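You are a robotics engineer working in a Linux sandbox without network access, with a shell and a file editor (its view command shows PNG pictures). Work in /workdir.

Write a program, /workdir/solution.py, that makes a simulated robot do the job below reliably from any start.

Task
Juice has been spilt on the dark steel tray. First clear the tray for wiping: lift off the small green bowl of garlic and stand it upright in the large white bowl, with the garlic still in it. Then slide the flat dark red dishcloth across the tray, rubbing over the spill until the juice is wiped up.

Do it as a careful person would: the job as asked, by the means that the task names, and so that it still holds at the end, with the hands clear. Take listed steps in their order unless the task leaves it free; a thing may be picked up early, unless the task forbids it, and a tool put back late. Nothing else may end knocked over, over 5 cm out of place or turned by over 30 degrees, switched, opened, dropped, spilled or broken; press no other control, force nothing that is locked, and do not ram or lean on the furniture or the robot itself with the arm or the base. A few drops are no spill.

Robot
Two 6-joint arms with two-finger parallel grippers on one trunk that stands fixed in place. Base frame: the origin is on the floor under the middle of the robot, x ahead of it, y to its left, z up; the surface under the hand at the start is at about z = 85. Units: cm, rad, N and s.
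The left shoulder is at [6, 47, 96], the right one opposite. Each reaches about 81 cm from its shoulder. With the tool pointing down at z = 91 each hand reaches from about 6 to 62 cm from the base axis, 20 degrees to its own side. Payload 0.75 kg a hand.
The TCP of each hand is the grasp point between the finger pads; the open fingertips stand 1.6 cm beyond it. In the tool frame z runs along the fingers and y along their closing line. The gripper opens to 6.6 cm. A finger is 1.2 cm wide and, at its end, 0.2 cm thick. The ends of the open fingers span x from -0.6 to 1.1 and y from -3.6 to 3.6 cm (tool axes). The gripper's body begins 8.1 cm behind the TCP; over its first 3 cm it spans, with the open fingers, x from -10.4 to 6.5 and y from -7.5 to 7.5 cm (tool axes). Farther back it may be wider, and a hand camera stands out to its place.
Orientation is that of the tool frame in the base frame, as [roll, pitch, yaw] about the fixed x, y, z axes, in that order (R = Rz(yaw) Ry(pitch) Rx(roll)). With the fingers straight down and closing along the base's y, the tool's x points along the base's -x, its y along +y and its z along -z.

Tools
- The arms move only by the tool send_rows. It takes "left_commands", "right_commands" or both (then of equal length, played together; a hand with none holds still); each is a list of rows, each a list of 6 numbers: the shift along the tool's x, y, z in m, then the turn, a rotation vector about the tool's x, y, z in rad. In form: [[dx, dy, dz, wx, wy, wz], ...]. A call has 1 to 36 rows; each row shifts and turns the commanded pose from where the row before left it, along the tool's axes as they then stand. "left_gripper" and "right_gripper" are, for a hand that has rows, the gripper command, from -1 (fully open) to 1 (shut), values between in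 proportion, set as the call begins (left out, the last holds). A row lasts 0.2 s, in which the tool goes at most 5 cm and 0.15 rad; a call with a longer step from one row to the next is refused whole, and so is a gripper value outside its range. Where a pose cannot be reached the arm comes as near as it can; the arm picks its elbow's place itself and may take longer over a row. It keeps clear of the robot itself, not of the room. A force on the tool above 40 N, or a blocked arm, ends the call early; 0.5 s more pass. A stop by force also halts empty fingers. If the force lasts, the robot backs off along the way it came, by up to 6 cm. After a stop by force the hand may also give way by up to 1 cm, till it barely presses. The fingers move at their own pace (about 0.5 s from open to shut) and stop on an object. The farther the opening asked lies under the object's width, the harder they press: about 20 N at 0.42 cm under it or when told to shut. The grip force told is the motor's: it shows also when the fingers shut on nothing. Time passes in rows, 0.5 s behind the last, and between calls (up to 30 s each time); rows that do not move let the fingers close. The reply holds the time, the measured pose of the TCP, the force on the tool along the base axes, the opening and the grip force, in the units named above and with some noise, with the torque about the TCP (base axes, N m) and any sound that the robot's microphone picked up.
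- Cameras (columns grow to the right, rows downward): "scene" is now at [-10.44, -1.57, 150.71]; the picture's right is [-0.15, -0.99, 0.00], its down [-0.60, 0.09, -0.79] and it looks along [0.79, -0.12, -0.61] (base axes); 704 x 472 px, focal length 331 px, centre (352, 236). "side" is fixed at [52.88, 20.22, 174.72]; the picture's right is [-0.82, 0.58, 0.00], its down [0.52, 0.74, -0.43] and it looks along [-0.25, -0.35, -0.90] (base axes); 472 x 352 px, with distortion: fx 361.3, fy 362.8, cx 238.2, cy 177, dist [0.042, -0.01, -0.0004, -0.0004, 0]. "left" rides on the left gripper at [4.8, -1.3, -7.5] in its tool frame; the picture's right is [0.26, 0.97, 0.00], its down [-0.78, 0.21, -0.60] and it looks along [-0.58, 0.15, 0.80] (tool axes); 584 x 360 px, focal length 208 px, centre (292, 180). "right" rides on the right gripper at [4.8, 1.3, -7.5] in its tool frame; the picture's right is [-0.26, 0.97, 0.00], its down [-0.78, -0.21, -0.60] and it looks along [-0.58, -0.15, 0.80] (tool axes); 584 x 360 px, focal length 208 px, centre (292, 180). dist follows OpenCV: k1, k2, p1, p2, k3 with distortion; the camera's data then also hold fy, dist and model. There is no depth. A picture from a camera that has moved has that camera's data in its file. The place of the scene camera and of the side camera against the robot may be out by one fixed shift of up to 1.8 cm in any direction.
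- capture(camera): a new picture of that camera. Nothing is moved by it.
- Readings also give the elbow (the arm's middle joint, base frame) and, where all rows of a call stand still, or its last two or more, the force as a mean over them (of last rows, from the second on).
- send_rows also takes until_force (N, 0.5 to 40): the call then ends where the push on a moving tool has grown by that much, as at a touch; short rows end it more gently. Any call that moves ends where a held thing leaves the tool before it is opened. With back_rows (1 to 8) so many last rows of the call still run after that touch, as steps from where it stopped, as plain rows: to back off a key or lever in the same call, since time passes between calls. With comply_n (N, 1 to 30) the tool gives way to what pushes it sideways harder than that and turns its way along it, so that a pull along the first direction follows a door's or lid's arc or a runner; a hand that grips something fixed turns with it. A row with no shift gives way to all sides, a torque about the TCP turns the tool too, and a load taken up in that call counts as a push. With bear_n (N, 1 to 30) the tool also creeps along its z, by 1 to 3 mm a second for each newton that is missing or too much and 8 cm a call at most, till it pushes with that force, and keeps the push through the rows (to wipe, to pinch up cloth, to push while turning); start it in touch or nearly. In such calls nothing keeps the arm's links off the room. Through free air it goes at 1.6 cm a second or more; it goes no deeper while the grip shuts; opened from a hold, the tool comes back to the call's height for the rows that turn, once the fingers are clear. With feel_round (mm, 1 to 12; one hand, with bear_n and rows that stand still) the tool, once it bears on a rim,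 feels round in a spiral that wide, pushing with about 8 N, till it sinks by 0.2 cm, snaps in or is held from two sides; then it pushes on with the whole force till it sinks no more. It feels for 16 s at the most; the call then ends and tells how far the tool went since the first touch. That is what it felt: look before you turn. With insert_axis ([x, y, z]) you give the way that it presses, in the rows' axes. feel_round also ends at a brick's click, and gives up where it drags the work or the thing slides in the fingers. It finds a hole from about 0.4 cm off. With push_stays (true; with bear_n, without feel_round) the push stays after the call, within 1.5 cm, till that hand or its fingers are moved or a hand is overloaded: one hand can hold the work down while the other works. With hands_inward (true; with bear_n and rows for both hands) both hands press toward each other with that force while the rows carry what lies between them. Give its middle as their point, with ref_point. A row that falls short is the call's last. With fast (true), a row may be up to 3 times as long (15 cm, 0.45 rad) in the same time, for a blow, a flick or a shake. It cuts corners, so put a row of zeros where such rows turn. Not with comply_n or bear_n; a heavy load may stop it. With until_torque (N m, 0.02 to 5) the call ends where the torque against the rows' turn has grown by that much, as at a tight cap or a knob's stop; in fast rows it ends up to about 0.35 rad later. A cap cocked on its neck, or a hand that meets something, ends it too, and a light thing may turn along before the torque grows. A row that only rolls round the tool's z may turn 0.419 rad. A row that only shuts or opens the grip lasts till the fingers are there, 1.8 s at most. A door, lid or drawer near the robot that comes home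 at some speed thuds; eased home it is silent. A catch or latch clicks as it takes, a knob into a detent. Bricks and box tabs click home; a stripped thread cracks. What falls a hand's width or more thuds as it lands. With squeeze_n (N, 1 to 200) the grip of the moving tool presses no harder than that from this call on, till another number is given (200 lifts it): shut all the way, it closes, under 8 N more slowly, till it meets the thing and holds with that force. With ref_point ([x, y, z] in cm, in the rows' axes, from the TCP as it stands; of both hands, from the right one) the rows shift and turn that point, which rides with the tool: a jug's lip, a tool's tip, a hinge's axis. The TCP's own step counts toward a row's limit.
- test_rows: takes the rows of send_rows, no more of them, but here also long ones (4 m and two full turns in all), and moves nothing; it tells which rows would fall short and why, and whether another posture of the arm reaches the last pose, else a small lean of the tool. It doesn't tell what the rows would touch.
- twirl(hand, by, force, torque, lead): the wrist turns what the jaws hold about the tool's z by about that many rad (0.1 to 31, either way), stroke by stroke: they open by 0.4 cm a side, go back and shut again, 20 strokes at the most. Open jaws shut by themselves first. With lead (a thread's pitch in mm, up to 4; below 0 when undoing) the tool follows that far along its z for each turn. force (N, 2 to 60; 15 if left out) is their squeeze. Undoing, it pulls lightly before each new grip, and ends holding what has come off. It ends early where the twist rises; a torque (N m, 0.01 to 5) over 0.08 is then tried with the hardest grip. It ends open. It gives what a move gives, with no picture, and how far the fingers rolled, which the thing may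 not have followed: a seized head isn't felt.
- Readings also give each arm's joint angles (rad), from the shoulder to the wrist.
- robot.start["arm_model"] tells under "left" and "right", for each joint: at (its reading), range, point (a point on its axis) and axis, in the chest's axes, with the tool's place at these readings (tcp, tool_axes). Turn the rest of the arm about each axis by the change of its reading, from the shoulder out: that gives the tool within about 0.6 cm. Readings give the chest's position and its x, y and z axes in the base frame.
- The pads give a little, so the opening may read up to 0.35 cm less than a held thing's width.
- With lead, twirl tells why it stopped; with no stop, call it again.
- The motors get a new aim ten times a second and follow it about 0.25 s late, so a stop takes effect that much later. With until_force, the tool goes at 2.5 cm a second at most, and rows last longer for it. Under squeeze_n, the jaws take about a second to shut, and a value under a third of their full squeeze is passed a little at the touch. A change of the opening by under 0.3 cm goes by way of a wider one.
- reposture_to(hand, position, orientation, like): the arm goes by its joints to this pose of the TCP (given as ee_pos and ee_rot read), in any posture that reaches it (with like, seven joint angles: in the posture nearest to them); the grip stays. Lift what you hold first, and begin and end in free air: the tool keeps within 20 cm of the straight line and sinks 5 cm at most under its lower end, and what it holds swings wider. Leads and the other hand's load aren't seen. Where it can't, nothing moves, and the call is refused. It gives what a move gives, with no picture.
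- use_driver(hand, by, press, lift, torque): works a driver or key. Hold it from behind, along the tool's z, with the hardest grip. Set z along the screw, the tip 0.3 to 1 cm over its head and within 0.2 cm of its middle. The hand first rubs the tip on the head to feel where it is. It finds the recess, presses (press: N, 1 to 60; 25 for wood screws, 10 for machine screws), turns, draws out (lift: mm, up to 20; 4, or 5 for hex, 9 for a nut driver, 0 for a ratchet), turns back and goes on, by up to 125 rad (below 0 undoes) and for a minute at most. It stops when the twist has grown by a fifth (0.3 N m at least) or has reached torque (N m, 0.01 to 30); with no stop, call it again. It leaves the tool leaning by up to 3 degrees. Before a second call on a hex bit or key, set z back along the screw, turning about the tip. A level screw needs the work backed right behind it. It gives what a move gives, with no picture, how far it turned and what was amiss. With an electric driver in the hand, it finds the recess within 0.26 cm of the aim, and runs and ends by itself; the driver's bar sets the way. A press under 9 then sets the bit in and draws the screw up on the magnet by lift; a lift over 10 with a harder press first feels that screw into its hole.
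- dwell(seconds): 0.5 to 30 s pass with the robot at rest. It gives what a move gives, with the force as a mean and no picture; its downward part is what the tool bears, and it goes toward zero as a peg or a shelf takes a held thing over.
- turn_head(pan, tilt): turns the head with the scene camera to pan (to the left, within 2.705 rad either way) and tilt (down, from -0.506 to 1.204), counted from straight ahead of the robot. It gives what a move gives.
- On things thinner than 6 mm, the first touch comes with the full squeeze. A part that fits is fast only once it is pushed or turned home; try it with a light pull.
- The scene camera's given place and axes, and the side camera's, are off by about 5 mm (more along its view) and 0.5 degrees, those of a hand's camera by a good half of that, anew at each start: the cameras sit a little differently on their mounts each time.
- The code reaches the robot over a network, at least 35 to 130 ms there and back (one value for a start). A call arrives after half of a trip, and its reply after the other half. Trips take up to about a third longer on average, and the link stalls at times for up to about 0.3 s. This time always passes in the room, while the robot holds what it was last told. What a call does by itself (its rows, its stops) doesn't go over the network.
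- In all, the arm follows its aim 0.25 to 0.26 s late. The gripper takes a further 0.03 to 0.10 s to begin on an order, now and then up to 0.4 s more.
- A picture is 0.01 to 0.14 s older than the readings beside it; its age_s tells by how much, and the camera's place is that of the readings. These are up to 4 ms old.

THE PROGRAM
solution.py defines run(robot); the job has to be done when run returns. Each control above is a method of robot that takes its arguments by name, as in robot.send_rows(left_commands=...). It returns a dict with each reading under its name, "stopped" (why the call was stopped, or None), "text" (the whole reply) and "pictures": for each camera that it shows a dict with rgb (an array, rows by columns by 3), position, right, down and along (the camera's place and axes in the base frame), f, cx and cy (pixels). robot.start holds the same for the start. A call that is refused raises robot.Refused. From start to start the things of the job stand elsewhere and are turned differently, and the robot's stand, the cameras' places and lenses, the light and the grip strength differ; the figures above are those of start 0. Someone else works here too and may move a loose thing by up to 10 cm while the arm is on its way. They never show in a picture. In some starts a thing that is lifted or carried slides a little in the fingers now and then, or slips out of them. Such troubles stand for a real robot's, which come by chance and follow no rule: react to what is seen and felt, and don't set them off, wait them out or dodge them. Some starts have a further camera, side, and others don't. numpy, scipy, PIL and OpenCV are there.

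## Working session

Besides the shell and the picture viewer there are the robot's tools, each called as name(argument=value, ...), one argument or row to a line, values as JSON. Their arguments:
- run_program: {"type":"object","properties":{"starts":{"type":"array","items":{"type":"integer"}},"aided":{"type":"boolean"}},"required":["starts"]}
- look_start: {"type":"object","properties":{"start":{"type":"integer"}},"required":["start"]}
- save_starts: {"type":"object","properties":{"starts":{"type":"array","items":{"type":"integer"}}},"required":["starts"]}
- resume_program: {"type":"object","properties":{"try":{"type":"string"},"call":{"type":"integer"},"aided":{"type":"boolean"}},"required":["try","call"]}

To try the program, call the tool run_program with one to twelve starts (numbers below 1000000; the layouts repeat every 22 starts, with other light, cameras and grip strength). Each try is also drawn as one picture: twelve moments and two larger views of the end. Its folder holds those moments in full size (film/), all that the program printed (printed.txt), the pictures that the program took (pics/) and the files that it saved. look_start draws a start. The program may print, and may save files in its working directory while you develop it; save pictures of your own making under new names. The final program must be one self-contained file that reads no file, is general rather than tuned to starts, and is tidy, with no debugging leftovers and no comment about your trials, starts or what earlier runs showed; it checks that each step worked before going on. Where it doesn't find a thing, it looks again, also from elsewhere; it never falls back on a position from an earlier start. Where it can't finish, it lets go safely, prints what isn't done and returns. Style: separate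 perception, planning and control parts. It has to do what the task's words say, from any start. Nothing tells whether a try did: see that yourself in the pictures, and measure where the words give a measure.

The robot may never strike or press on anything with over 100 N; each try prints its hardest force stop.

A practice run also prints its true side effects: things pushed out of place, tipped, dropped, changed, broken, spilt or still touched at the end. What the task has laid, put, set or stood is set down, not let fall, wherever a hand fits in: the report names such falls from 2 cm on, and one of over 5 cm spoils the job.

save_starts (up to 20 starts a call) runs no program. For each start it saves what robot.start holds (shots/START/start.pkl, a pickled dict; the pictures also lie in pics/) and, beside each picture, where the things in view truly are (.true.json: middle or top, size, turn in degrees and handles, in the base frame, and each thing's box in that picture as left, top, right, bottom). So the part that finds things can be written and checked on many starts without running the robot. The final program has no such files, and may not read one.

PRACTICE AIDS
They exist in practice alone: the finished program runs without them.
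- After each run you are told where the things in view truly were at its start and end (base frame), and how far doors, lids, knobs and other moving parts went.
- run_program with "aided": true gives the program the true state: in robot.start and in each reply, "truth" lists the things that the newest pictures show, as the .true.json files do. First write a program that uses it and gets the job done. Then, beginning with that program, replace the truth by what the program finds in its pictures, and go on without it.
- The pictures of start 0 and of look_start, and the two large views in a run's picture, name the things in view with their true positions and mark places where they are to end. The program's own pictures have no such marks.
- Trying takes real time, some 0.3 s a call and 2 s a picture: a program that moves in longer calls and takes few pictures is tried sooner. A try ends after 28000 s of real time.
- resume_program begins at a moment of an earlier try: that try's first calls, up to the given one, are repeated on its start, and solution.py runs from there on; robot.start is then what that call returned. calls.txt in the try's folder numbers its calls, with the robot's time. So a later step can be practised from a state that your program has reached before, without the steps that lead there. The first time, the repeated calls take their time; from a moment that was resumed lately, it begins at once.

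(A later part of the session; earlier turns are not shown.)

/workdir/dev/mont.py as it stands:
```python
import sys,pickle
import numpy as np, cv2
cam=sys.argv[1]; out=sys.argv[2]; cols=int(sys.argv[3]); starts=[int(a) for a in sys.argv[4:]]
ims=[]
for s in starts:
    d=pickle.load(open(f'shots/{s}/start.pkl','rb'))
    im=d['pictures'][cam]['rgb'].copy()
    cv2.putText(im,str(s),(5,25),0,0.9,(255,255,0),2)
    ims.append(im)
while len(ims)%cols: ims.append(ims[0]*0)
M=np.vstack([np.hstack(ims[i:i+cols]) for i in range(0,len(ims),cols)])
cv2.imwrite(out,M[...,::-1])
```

View /workdir/viz/m1.png

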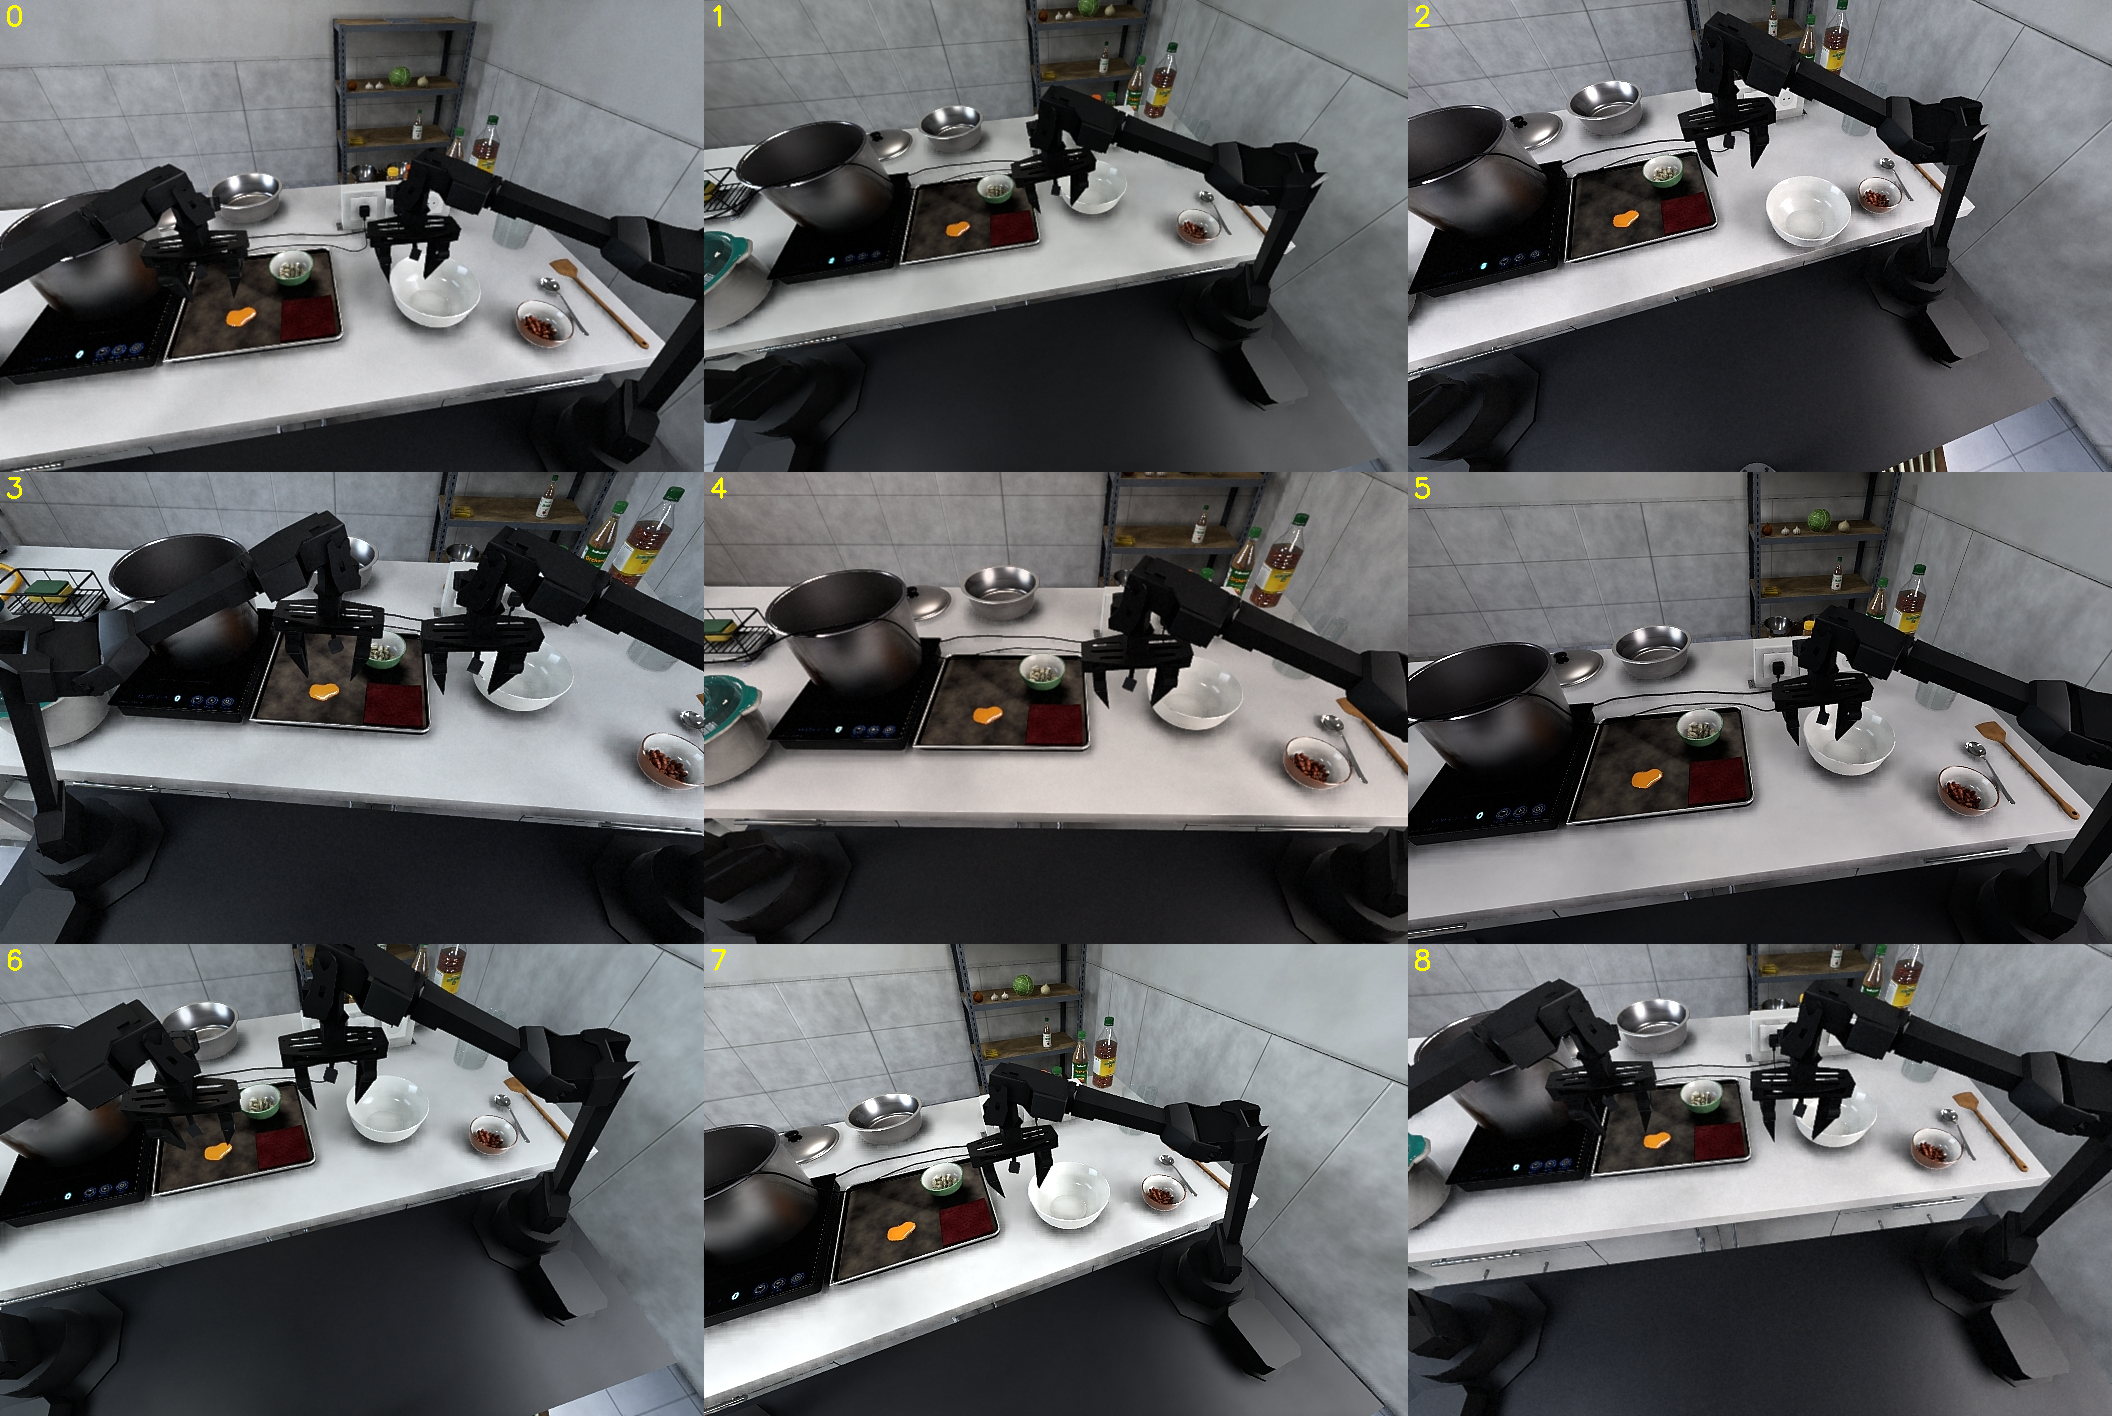

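View /workdir/viz/m3.png

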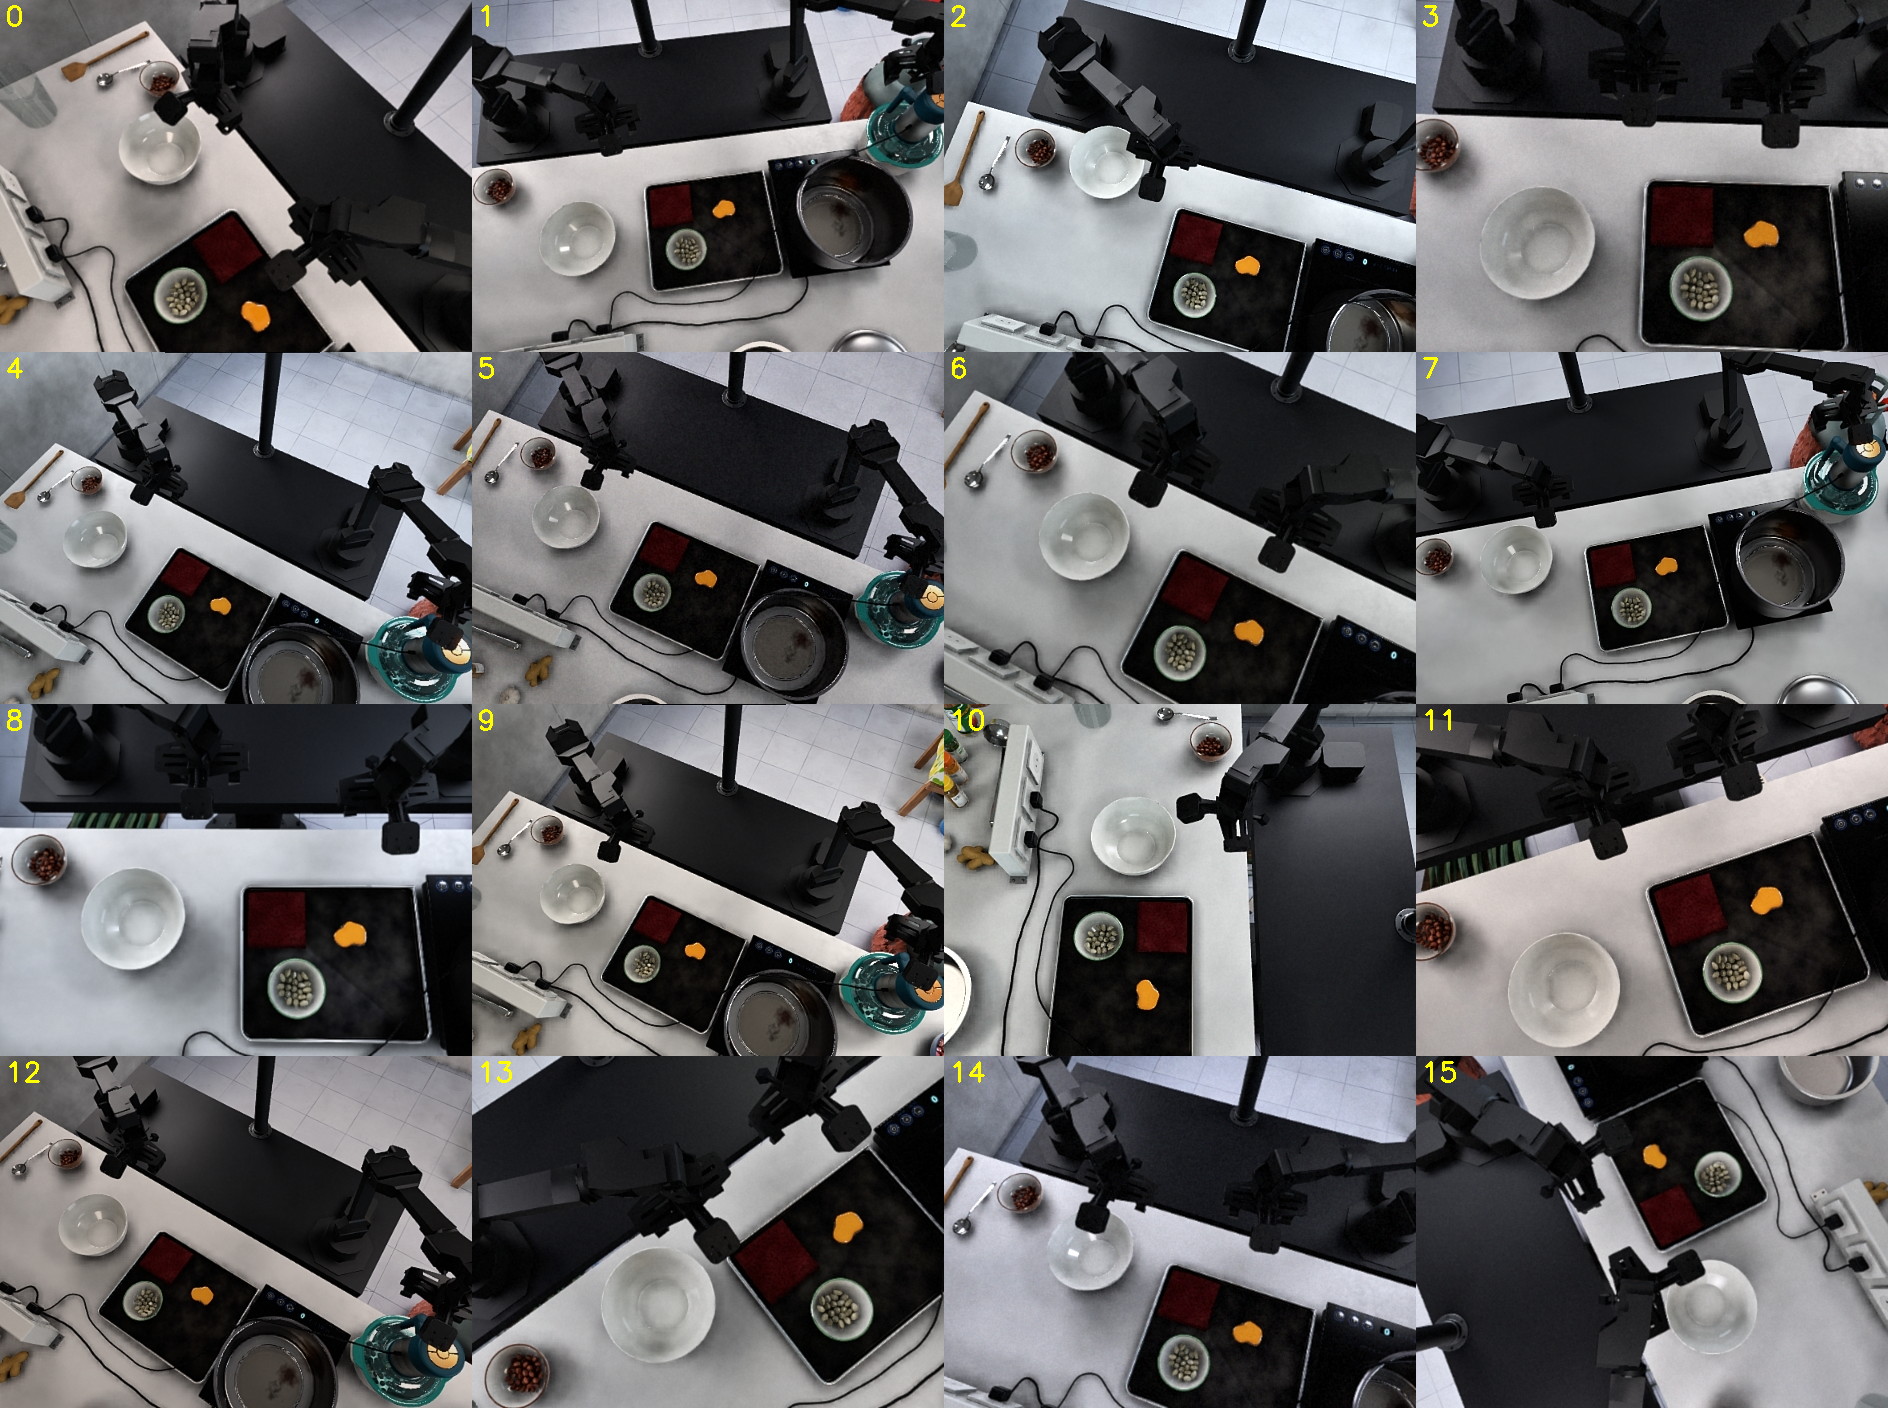

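```bash
cd /workdir; python3 dev/mont.py right viz/m4.png 3 0 1 2 3 4 8; python3 - <<'E'
import pickle,cv2,numpy as np
d=pickle.load(open('shots/4/start.pkl','rb'))
im=d['pictures']['scene']['rgb']
a=cv2.resize(im[70:290,200:560],None,fx=4,fy=4,interpolation=cv2.INTER_CUBIC)
a=(255*(a/255.)**0.6).astype(np.uint8)
cv2.imwrite('viz/z1.png',a[...,::-1])
E
```

```text
(no output)
```

View /workdir/viz/m4.png

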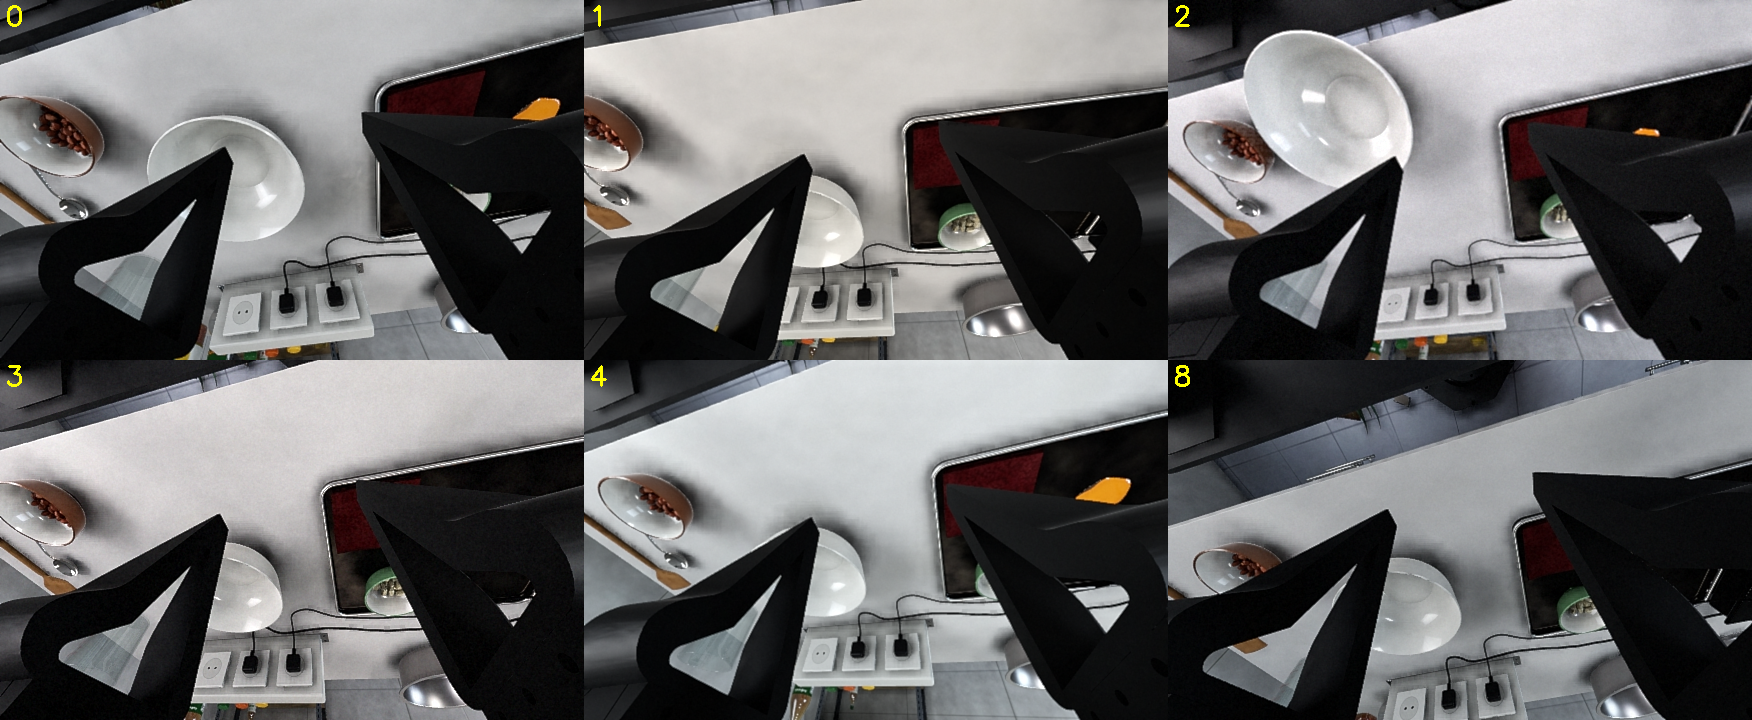

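View /workdir/viz/z1.png

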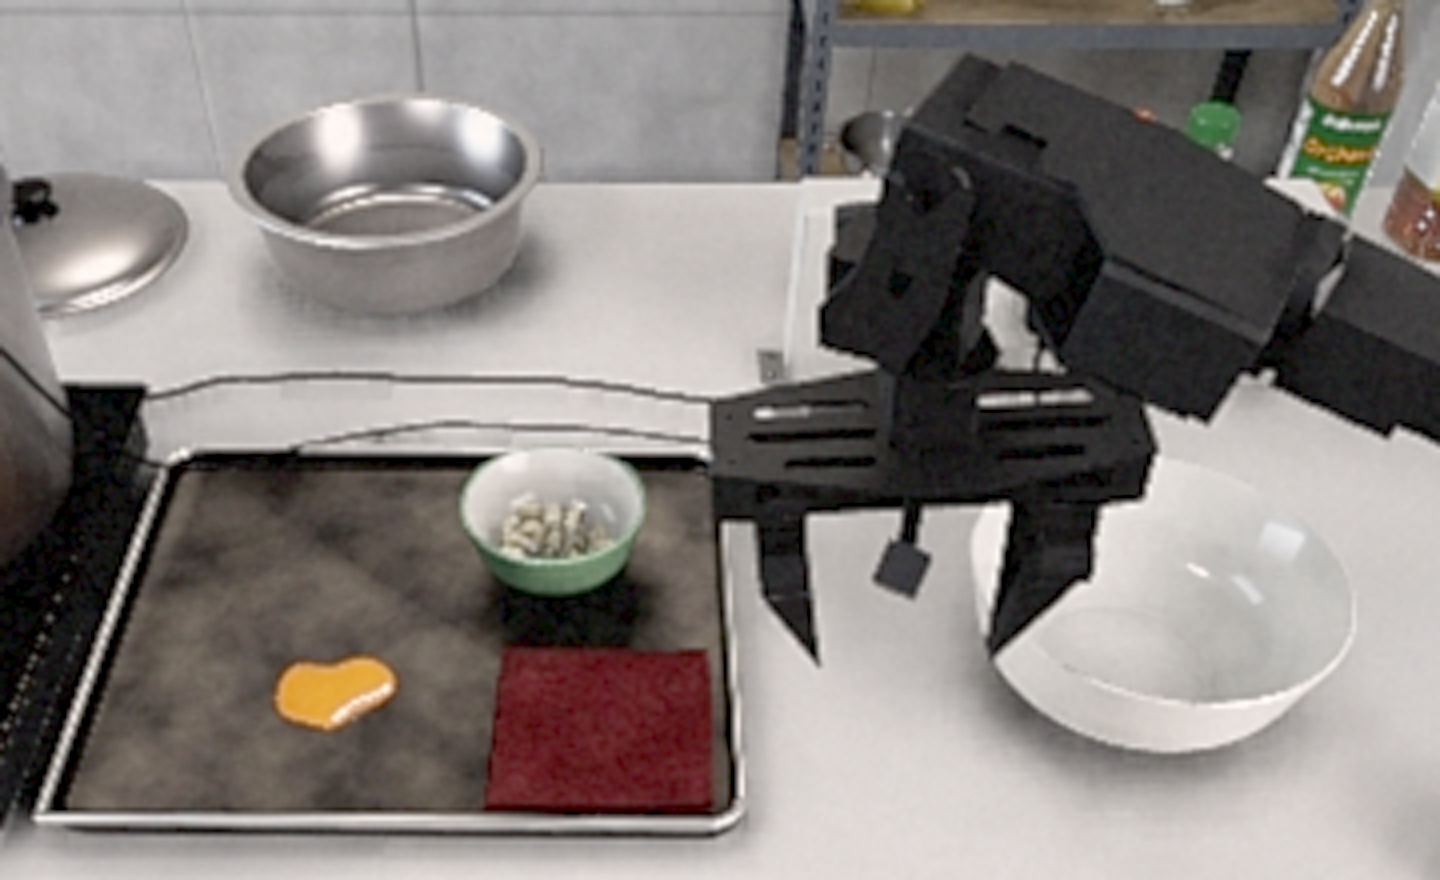

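```bash
cd /workdir; cat > solution.py <<'E'
import numpy as np, os, sys, pickle, time
from scipy.spatial.transform import Rotation as Rot

def pose(r,h):
    return np.array(r[h+'_ee_pos'],float), Rot.from_euler('xyz',r[h+'_ee_rot']).as_matrix()

def rows_between(p0,R0,p1,R1,step=3.0,turn=0.12):
    rv=Rot.from_matrix(R0.T@R1).as_rotvec()
    n=int(max(1,np.ceil(np.linalg.norm(p1-p0)/step),np.ceil(np.linalg.norm(rv)/turn)))
    rows=[];R=R0
    for i in range(n):
        rows.append([*(R.T@(p1-p0)/n/100),*(rv/n)])
        R=R@Rot.from_rotvec(rv/n).as_matrix()
    return [[float(x) for x in r] for r in rows]

def lean(u,th):
    u=np.array([u[0],u[1],0.]);u/=np.linalg.norm(u);up=np.array([0,0,1.])
    z=np.sin(th)*u-np.cos(th)*up;y=np.cos(th)*u+np.sin(th)*up
    return np.column_stack([np.cross(y,z),y,z])

def run(robot):
    print(os.getcwd(),os.listdir('.'),os.path.exists('/workdir/dev'),[a for a in dir(robot) if not a.startswith('_')])
    r=robot.start
    T={t['name']:t for t in r['truth']} if isinstance(r['truth'],list) else r['truth']
    print(T)
    g=np.array(T['green bowl']['centre'])
    p,R=pose(r,'right')
    def rep(r,p,R):
        q,Q=pose(r,'right')
        print('t',r['clock'],'cmd',p.round(2),'err',(q-p).round(2),np.degrees(Rot.from_matrix(Q@R.T).as_rotvec()).round(2),'F',r['right_force'],r['right_joint angles'],r['stopped'],list(r['pictures']))
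    for i in range(3):
        r=robot.send_rows(right_commands=[[0]*6]*2); rep(r,p,R)
    print(r['text'])
    u=g[:2]-[6,-47];u/=np.linalg.norm(u)
    R1=lean(u,np.radians(30))
    tgt=np.array([*(g[:2]-5.4*u),90.0])
    for back in (22,14,10,7,4):
        p1=tgt-back*R1[:,2]
        rows=rows_between(p,R,p1,R1)
        print(robot.test_rows(right_commands=rows))
        r=robot.send_rows(right_commands=rows); p,R=p1,R1; rep(r,p,R)
        r=robot.send_rows(right_commands=[[0]*6]*2); rep(r,p,R)
        r=robot.capture(camera='right'); print(r.keys())
    print(r['text'])
    r=robot.turn_head(pan=-0.1,tilt=0.8); print(r['text'],list(r['pictures']))
    r=robot.capture(camera='side')
E
```

```text
(no output)
```

run_program(
  starts=[4],
  aided=true,
)

```text
start 4: the program ran to its end; ended at 15 s after 25 calls; force stops 0; side effects: none; picture: runs/003_start4/film.png
truly, at the start (base frame, cm): green bowl middle [56.5, 5.1, 88.0], turned -90.0 degrees; mince bowl top [47.5, -29.7, 85.7], turned -102.0 degrees; dark red dishcloth middle [41.7, 1.8, 86.0], its own corners [[35.6, 8.2, 85.7], [35.5, -4.2, 85.7], [36.0, -4.5, 86.3], [35.9, 8.0, 86.3]], 52% lying open; crescent key middle [31.8, 72.4, 117.3], slid to -0.0 (shut 0.0, open 0.3); round middle key middle [33.1, 73.1, 117.3], slid to -0.0 (shut 0.0, open 0.3); pulse key middle [34.4, 73.8, 117.3], slid to -0.0 (shut 0.0, open 0.3); teal chopper motor middle [31.2, 72.1, 108.3], turned -152.0 degrees; teal chopper lid middle [33.1, 73.1, 99.2], turned -66.0 degrees; steel chopper bowl middle [33.1, 73.1, 91.6], turned -66.0 degrees; white chopper spindle middle [33.1, 73.1, 93.1], turned -90.0 degrees; large white bowl middle [47.5, -29.7, 89.3], turned -102.0 degrees; cooker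 less key middle [35.3, 42.8, 91.0], slid to -0.0 (shut 0.0, open 0.2); cooker more key middle [35.3, 39.7, 91.0], slid to -0.0 (shut 0.0, open 0.2); steel stock pot middle [55.5, 47.4, 100.5], turned -90.0 degrees; cooker power key middle [35.3, 36.4, 91.0], slid to -0.0 (shut 0.0, open 0.2); dark steel tray middle [50.5, 13.1, 85.8], turned -90.0 degrees
truly, at the end (base frame, cm): green bowl middle [56.5, 5.1, 88.0], turned -90.0 degrees; mince bowl top [47.5, -29.7, 85.7], turned -102.0 degrees; dark red dishcloth middle [41.7, 1.8, 86.0], its own corners [[35.6, 8.2, 85.7], [35.5, -4.2, 85.7], [36.0, -4.5, 86.3], [35.9, 8.0, 86.3]], 52% lying open; crescent key middle [31.8, 72.4, 117.3], slid to -0.0 (shut 0.0, open 0.3); round middle key middle [33.1, 73.1, 117.3], slid to -0.0 (shut 0.0, open 0.3); pulse key middle [34.4, 73.8, 117.3], slid to -0.0 (shut 0.0, open 0.3); teal chopper motor middle [31.2, 72.1, 108.3], turned -152.0 degrees; dark steel tray middle [50.5, 13.1, 85.8], turned -90.0 degrees; teal chopper lid middle [33.1, 73.1, 99.2], turned -66.0 degrees; chopper cord middle [57.8, 22.8, 95.5]; cooker cord middle [74.9, 3.8, 85.7]; steel chopper bowl middle [33.1, 73.1, 91.6], turned -66.0 degrees; chopper plug middle [75.2, -18.0, 92.8], turned -90.0 degrees; white chopper spindle middle [33.1, 73.1, 93.1], turned -90.0 degrees; large white bowl middle [47.5, -29.7, 89.3], turned -102.0 degrees; cooker less key middle [35.3, 42.8, 91.0], slid to -0.0 (shut 0.0, open 0.2)
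truly, parts that move: crescent key slides from 0 (shut) to 3 (open) mm: -0 at the start, -0 to -0 on the way, -0 at the end; round middle key slides from 0 (shut) to 3 (open) mm: -0 at the start, -0 to -0 on the way, -0 at the end; pulse key slides from 0 (shut) to 3 (open) mm: -0 at the start, -0 to -0 on the way, -0 at the end; cooker less key slides from 0 (shut) to 2 (open) mm: -0 at the start, -0 to -0 on the way, -0 at the end; cooker more key slides from 0 (shut) to 2 (open) mm: -0 at the start, -0 to -0 on the way, -0 at the end; cooker power key slides from 0 (shut) to 2 (open) mm: -0 at the start, -0 to -0 on the way, -0 at the end
2.0, 'tilt': 0, 'foot_top_z': [99.3, 117.3]}, {'name': 'dark steel tray', 'centre': [50.5, 13.1, 85.8], 'size': [38.5, 32.5, 1.6], 'yaw': -90.0, 'tilt': 0, 'foot_top_z': [85.0, 86.6]}, {'name': 'teal chopper lid', 'centre': [33.1, 73.1, 99.2], 'size': [25.1, 21.8, 4.2], 'yaw': -66.0, 'tilt': 0, 'foot_top_z': [97.1, 101.3]}, {'name': 'chopper cord', 'centre': [57.8, 22.8, 95.5], 'corners': [[74.1, -18.0, 90.5], [35.6, 68.1, 107.8], [35.6, 68.1, 107.8], [67.5, -17.5, 85.3]], 'top_z': 110.6}, {'name': 'cooker cord', 'centre': [74.9, 3.8, 85.7], 'corners': [[74.3, -28.9, 89.8], [73.7, 36.3, 85.8], [68.1, 38.0, 87.8], [70.9, -28.5, 85.6]], 'top_z': 90.5}, {'name': 'steel chopper bowl', 'centre': [33.1, 73.1, 91.6], 'size': [26.1, 21.1, 13.1], 'yaw': -66.0, 'tilt': 0, 'foot_top_z': [85.0, 98.1]}, {'name': 'large white bowl', 'centre': [47.5, -29.7, 89.3], 'size': [21.0, 20.5, 8.6], 'yaw': -102.0, 'tilt': 0, 'foot_top_z': [85.0, 93.6]}, {'name': 'chopper plug', 'centre': [75.2, -18.0, 92.8], 'size': [3.4, 5.0, 4.3], 'yaw': -90.0, 'tilt': 90, 'foot_top_z': [90.3, 95.3]}, {'name': 'white chopper spindle', 'centre': [33.1, 73.1, 93.1], 'size':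 [3.8, 3.8, 15.4], 'yaw': -90.0, 'tilt': 0, 'foot_top_z': [85.4, 100.8]}, {'name': 'cooker less key', 'centre': [35.3, 42.8, 91.0], 'handles': [[35.3, 42.8, 91.1]], 'moves': 'slides', 'axis': [0.0, 0.0, -1.0], 'now': -0.0, 'shut_open': [0.0, 0.2]}], 'pictures': {}}
t 13.0 cmd [51.35 -0.21 93.46] err [-0.66 -0.25  0.1 ] [ 0.07  0.49 -0.1 ] F [-16.3, -18.3, -1.8] [0.805, 0.75, 0.0, 0.92, 0.007, 0.953, 1.574] None []
t 13.9 cmd [51.35 -0.21 93.46] err [-0.59 -0.16  0.05] [ 0.16  0.41 -0.1 ] F [-16.3, -16.6, -1.4] [0.805, 0.752, 0.0, 0.916, 0.007, 0.953, 1.574] None []
dict_keys(['stopped', 'text', 'taken', 'truth', 'pictures'])
taken
clock: 15.1
left_ee_pos: [26.37, 64.95, 118.18]
left_ee_rot: [-3.128, -0.017, -3.142]
left_force: [-0.3, -0.8, -0.6]
left_torque: [0.04, -0.13, -0.04]
left_width: 6.59
left_grip_force: 0.0
left_joint angles: [-0.721, -0.197, 0.0, 1.374, -0.002, 1.99, -0.721]
left_elbow: [6.01, 47.0, 126.59]
right_ee_pos: [50.77, -0.34, 93.52]
right_ee_rot: [2.621, -0.007, 2.37]
right_force: [-14.0, -15.5, -0.8]
right_torque: [-0.21, 0.3, 0.03]
right_width: 6.59
right_grip_force: 0.0
right_joint angles: [0.805, 0.754, 0.0, 0.916, 0.005, 0.951, 1.574]
right_elbow: [23.21, -29.1, 113.79]
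chest position: [-0.0, -0.0, 95.98]
chest axes: [[1.0, 0.0, 0.0], [0.0, 1.0, 0.0], [0.0, 0.0, 1.0]]
head pan, tilt: [-0.099, 0.799] []
```

```bash
cd /workdir; ls -R runs/003_start4; cut -c1-420 runs/003_start4/printed.txt | head -90; cat runs/003_start4/calls.txt | cut -c1-200
```

```text
runs/003_start4:
calls.txt
film
film.png
pics
printed.txt
solution.py

runs/003_start4/film:
00_0s.png
01_0s.png
02_5s.png
03_5s.png
04_5s.png
05_5s.png
06_10s.png
07_10s.png
08_10s.png
09_10s.png
10_15s.png
11_15s.png

runs/003_start4/pics:
000_left.json
000_left.png
000_right.json
000_right.png
000_scene.json
000_scene.png
000_side.json
000_side.png
008_right.json
008_right.png
012_right.json
012_right.png
017_right.json
017_right.png
021_right.json
021_right.png
025_right.json
025_right.png
027_side.json
027_side.png
/workdir/runs/003_start4 ['.link', 'solution.py', 'printed.txt', 'pics'] True ['Refused', 'start']
{'green bowl': {'name': 'green bowl', 'centre': [56.5, 5.1, 88.0], 'size': [11.6, 11.3, 5.3], 'yaw': -90.0, 'tilt': 0, 'foot_top_z': [85.4, 90.7]}, 'mince bowl': {'name': 'mince bowl', 'top': [47.5, -29.7, 85.7], 'size': [8.5, 8.5], 'yaw': -102.0}, 'dark red dishcloth': {'name': 'dark red dishcloth', 'centre': [41.7, 1.8, 86.0], 'corners': [[48.0, -4.6, 85.7], [48.0, 8.0, 85.7], [35.6, 8.2, 85.7], [35.5, -4.2, 85.7]]
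t 1.0 cmd [ 27.05 -10.28 108.75] err [0. 0. 0.] [0. 0. 0.] F [-2.9, -1.9, -2.3] [1.049, 0.243, 0.0, 1.161, 0.003, 1.751, 1.047] None []
t 1.9 cmd [ 27.05 -10.28 108.75] err [0.01 0.   0.01] [0. 0. 0.] F [-1.5, -1.4, -1.6] [1.049, 0.243, 0.0, 1.159, 0.003, 1.751, 1.047] None []
t 2.9 cmd [ 27.05 -10.28 108.75] err [0.01 0.   0.01] [0. 0. 0.] F [-0.7, -1.9, -2.3] [1.049, 0.243, 0.0, 1.159, 0.003, 1.751, 1.047] None []
clock: 2.9
left_ee_pos: [26.37, 64.96, 118.15]
left_ee_rot: [-3.128, -0.017, -3.14]
left_force: [-1.7, -1.8, -3.7]
left_mean force: [-1.51, -1.19, -3.25]
left_torque: [0.1, -0.24, -0.05]
left_width: 6.59
left_grip_force: 0.1
left_joint angles: [-0.723, -0.197, 0.0, 1.374, 0.0, 1.988, -0.721]
left_elbow: [6.01, 47.0, 126.59]
right_ee_pos: [27.06, -10.28, 108.76]
right_ee_rot: [-3.133, -0.007, -3.14]
right_force: [-0.7, -1.9, -2.3]
right_mean force: [-1.75, -1.98, -1.51]
right_torque: [0.09, -0.12, -0.03]
right_width: 6.59
right_grip_force: 0.0
right_joint angles: [1.049, 0.243, 0.0, 1.159, 0.003, 1.751, 1.047]
right_elbow: [12.51, -35.71, 123.7]
right joints allow a turn about the tool's z of: [1.92, -4.014]
chest position: [-0.0, -0.0, 95.98]
chest axes: [[1.0, 0.0, 0.0], [0.0, 1.0, 0.0], [0.0, 0.0, 1.0]]
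head pan, tilt: [0.024, 0.815]
{'stopped': None, 'text': 'every row is in reach', 'every row is in reach': '', 'truth': [{'name': 'green bowl', 'centre': [56.5, 5.1, 88.0], 'size': [11.6, 11.3, 5.3], 'yaw': -90.0, 'tilt': 0, 'foot_top_z': [85.4, 90.7]}, {'name': 'mince bowl', 'top': [47.5, -29.7, 85.7], 'size': [8.5, 8.5], 'yaw': -102.0}, {'name': 'dark red dishcloth', 'centre': [41.7, 1.8, 86.0], 'corners': [[48.0, -4.6, 85.7], [48.0, 8.0, 85.7],
t 5.1 cmd [ 45.09  -6.68 109.05] err [-0.38 -0.11  0.37] [0.11 0.45 0.59] F [-10.4, -10.0, -4.9] [0.801, 0.365, 0.0, 1.044, 0.012, 1.213, 1.559] None []
t 6.1 cmd [ 45.09  -6.68 109.05] err [-0.28 -0.06  0.32] [0.28 0.29 0.47] F [-12.9, -13.3, -6.0] [0.799, 0.367, 0.0, 1.042, 0.012, 1.208, 1.56] None []
dict_keys(['stopped', 'text', 'taken', 'truth', 'pictures'])
{'stopped': None, 'text': 'every row is in reach', 'every row is in reach': '', 'truth': [{'name': 'green bowl', 'centre': [56.5, 5.1, 88.0], 'size': [11.6, 11.3, 5.3], 'yaw': -90.0, 'tilt': 0, 'foot_top_z': [85.4, 90.7]}, {'name': 'mince bowl', 'top': [47.5, -29.7, 85.7], 'size': [8.5, 8.5], 'yaw': -102.0}, {'name': 'dark red dishcloth', 'centre': [41.7, 1.8, 86.0], 'corners': [[48.0, -4.6, 85.7], [48.0, 8.0, 85.7],
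t 7.3 cmd [ 47.87  -3.8  102.12] err [-0.31 -0.14  0.34] [0.36 0.21 0.13] F [-7.6, -7.0, 0.8] [0.801, 0.51, 0.0, 1.047, 0.01, 1.059, 1.567] None []
t 8.3 cmd [ 47.87  -3.8  102.12] err [-0.28 -0.11  0.29] [0.44 0.13 0.13] F [-7.3, -7.8, 0.7] [0.801, 0.51, 0.0, 1.047, 0.01, 1.058, 1.567] None []
dict_keys(['stopped', 'text', 'taken', 'truth', 'pictures'])
{'stopped': None, 'text': 'every row is in reach', 'every row is in reach': '', 'truth': [{'name': 'green bowl', 'centre': [56.5, 5.1, 88.0], 'size': [11.6, 11.3, 5.3], 'yaw': -90.0, 'tilt': 0, 'foot_top_z': [85.4, 90.7]}, {'name': 'mince bowl', 'top': [47.5, -29.7, 85.7], 'size': [8.5, 8.5], 'yaw': -102.0}, {'name': 'dark red dishcloth', 'centre': [41.7, 1.8, 86.0], 'corners': [[48.0, -4.6, 85.7], [48.0, 8.0, 85.7],
t 9.3 cmd [49.26 -2.37 98.66] err [-0.43 -0.25  0.1 ] [0.07 0.49 0.13] F [-15.3, -15.3, -3.4] [0.801, 0.599, 0.0, 1.018, 0.01, 1.007, 1.567] None []
t 10.3 cmd [49.26 -2.37 98.66] err [-0.36 -0.2   0.14] [0.16 0.41 0.13] F [-14.6, -14.4, -3.5] [0.801, 0.599, 0.0, 1.014, 0.01, 1.007, 1.567] None []
dict_keys(['stopped', 'text', 'taken', 'truth', 'pictures'])
{'stopped': None, 'text': 'every row is in reach', 'every row is in reach': '', 'truth': [{'name': 'green bowl', 'centre': [56.5, 5.1, 88.0], 'size': [11.6, 11.3, 5.3], 'yaw': -90.0, 'tilt': 0, 'foot_top_z': [85.4, 90.7]}, {'name': 'mince bowl', 'top': [47.5, -29.7, 85.7], 'size': [8.5, 8.5], 'yaw': -102.0}, {'name': 'dark red dishcloth', 'centre': [41.7, 1.8, 86.0], 'corners': [[48.0, -4.6, 85.7], [48.0, 8.0, 85.7],
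t 11.2 cmd [50.31 -1.29 96.06] err [-0.36 -0.25  0.05] [ 0.07  0.49 -0.1 ] F [-14.5, -16.3, -2.7] [0.801, 0.675, 0.0, 0.97, 0.009, 0.977, 1.571] None []
t 12.1 cmd [50.31 -1.29 96.06] err [-0.34 -0.18 -0.03] [ 0.16  0.41 -0.1 ] F [-15.1, -16.8, -2.0] [0.801, 0.679, 0.0, 0.967, 0.009, 0.976, 1.571] None []
dict_keys(['stopped', 'text', 'taken', 'truth', 'pictures'])
{'stopped': None, 'text': 'every row is in reach', 'every row is in reach': '', 'truth': [{'name': 'green bowl', 'centre': [56.5, 5.1, 88.0], 'size': [11.6, 11.3, 5.3], 'yaw': -90.0, 'tilt': 0, 'foot_top_z': [85.4, 90.7]}, {'name': 'mince bowl', 'top': [47.5, -29.7, 85.7], 'size': [8.5, 8.5], 'yaw': -102.0}, {'name': 'dark red dishcloth', 'centre': [41.7, 1.8, 86.0], 'corners': [[48.0, -4.6, 85.7], [48.0, 8.0, 85.7],
t 13.0 cmd [51.35 -0.21 93.46] err [-0.66 -0.25  0.1 ] [ 0.07  0.49 -0.1 ] F [-16.3, -18.3, -1.8] [0.805, 0.75, 0.0, 0.92, 0.007, 0.953, 1.574] None []
t 13.9 cmd [51.35 -0.21 93.46] err [-0.59 -0.16  0.05] [ 0.16  0.41 -0.1 ] F [-16.3, -16.6, -1.4] [0.805, 0.752, 0.0, 0.916, 0.007, 0.953, 1.574] None []
dict_keys(['stopped', 'text', 'taken', 'truth', 'pictures'])
taken
clock: 15.1
left_ee_pos: [26.37, 64.95, 118.18]
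left_ee_rot: [-3.128, -0.017, -3.142]
left_force: [-0.3, -0.8, -0.6]
left_torque: [0.04, -0.13, -0.04]
left_width: 6.59
left_grip_force: 0.0
left_joint angles: [-0.721, -0.197, 0.0, 1.374, -0.002, 1.99, -0.721]
left_elbow: [6.01, 47.0, 126.59]
right_ee_pos: [50.77, -0.34, 93.52]
right_ee_rot: [2.621, -0.007, 2.37]
right_force: [-14.0, -15.5, -0.8]
right_torque: [-0.21, 0.3, 0.03]
right_width: 6.59
right_grip_force: 0.0
right_joint angles: [0.805, 0.754, 0.0, 0.916, 0.005, 0.951, 1.574]
right_elbow: [23.21, -29.1, 113.79]
chest position: [-0.0, -0.0, 95.98]
chest axes: [[1.0, 0.0, 0.0], [0.0, 1.0, 0.0], [0.0, 0.0, 1.0]]
head pan, tilt: [-0.099, 0.799] []
1 1.0 s send_rows
2 1.9 s send_rows
3 2.9 s send_rows
4 3.0 s test_rows
5 5.1 s send_rows
6 6.1 s send_rows
7 6.1 s capture
8 6.2 s test_rows
9 7.3 s send_rows
10 8.3 s send_rows
11 8.3 s capture
12 8.4 s test_rows
13 9.3 s send_rows
14 10.3 s send_rows
15 10.3 s capture
16 10.4 s test_rows
17 11.2 s send_rows
18 12.1 s send_rows
19 12.2 s capture
20 12.2 s test_rows
21 13.0 s send_rows
22 13.9 s send_rows
23 14.0 s capture
24 15.1 s turn_head
25 15.2 s capture
```

View /workdir/runs/003_start4/film.png

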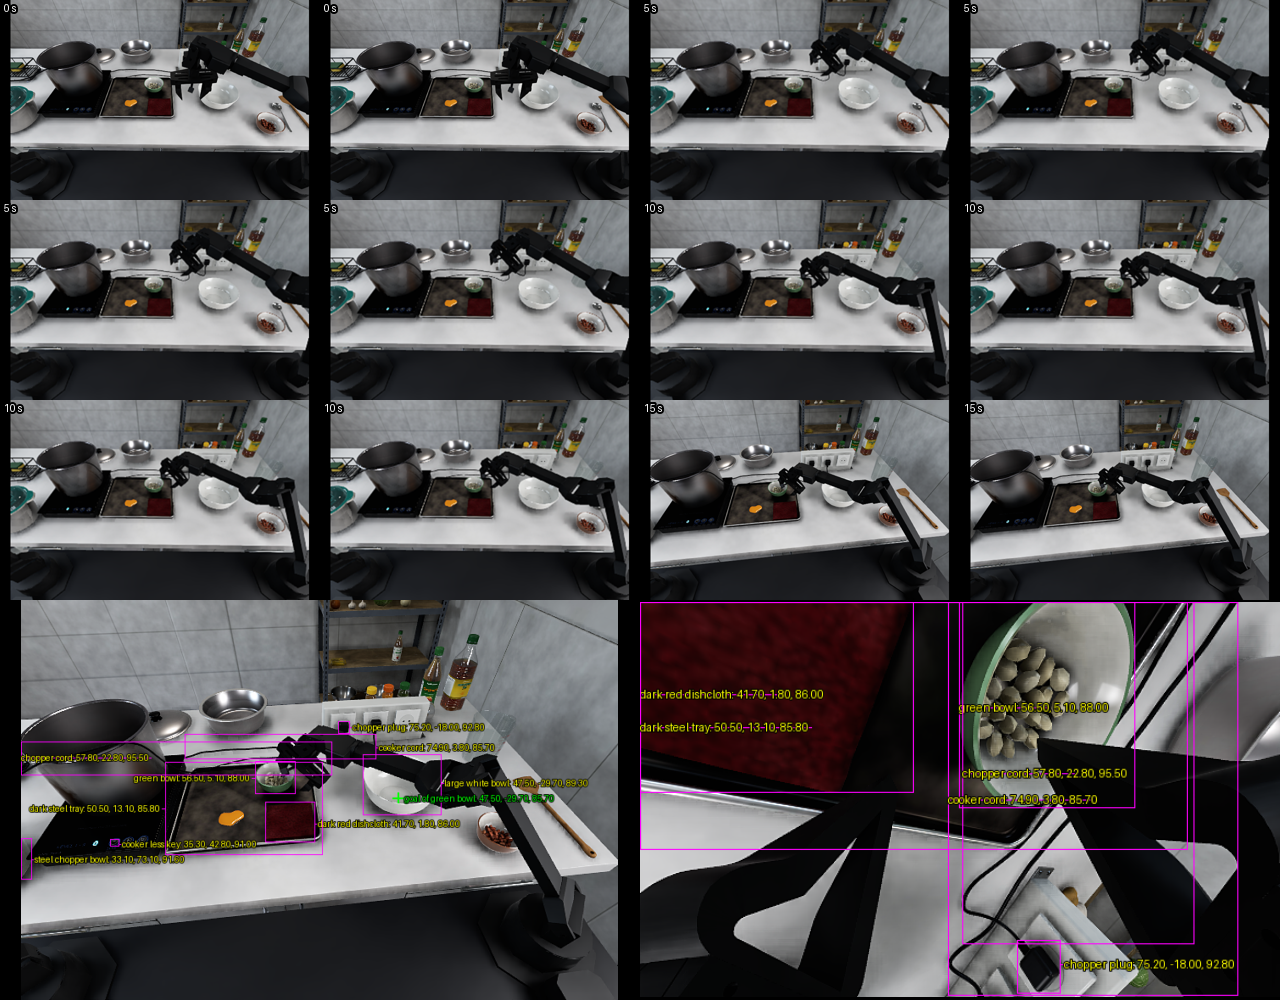

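```bash
cd /workdir; cat > dev/u.py <<'E'
import json,cv2,numpy as np,pickle,glob,os
def load(path):
    d=json.load(open(path.replace('.png','.json')))
    p={k:(np.array(v) if isinstance(v,list) else v) for k,v in d.items()}
    p['rgb']=cv2.imread(path)[...,::-1].copy()
    return p
def proj(p,X):
    d=np.asarray(X,float)-p['position']
    z=d@p['along']; x=d@p['right']/z; y=d@p['down']/z
    if 'dist' in p:
        k1,k2,p1,p2,k3=p['dist']; r2=x*x+y*y; k=1+k1*r2+k2*r2*r2+k3*r2**3
        x,y=x*k+2*p1*x*y+p2*(r2+2*x*x),y*k+p1*(r2+2*y*y)+2*p2*x*y
    return np.stack([p['cx']+p['f']*x,p['cy']+p.get('fy',p['f'])*y],-1)
def circ(c,r,n=48):
    a=np.linspace(0,2*np.pi,n,endpoint=False)
    return np.array(c)+r*np.stack([np.cos(a),np.sin(a),0*a],-1)
def dots(im,P,col=(255,0,255),s=1,r=1):
    for u,v in P:
        if np.isfinite(u) and abs(u)<5000 and abs(v)<5000: cv2.circle(im,(int(round((u+.5)*s-.5)),int(round((v+.5)*s-.5))),r,col,-1)
def grid(ims,cols,out):
    h=max(i.shape[0] for i in ims);w=max(i.shape[1] for i in ims)
    ims=[np.pad(i,((0,h-i.shape[0]),(0,w-i.shape[1]),(0,0))) for i in ims]
    while len(ims)%cols: ims.append(ims[0]*0)
    cv2.imwrite(out,np.vstack([np.hstack(ims[i:i+cols]) for i in range(0,len(ims),cols)])[...,::-1])
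E
python3 - <<'E'
import sys;sys.path.insert(0,'dev')
from u import *
ims=[]
for f in sorted(glob.glob('runs/003_start4/pics/0[0-2][1-9]_*.png')):
    p=load(f);im=p['rgb'].copy();dots(im,proj(p,circ([56.5,5.1,90.7],5.7)));ims.append(im)
grid(ims,3,'viz/a.png')
E
```

```text
(no output)
```

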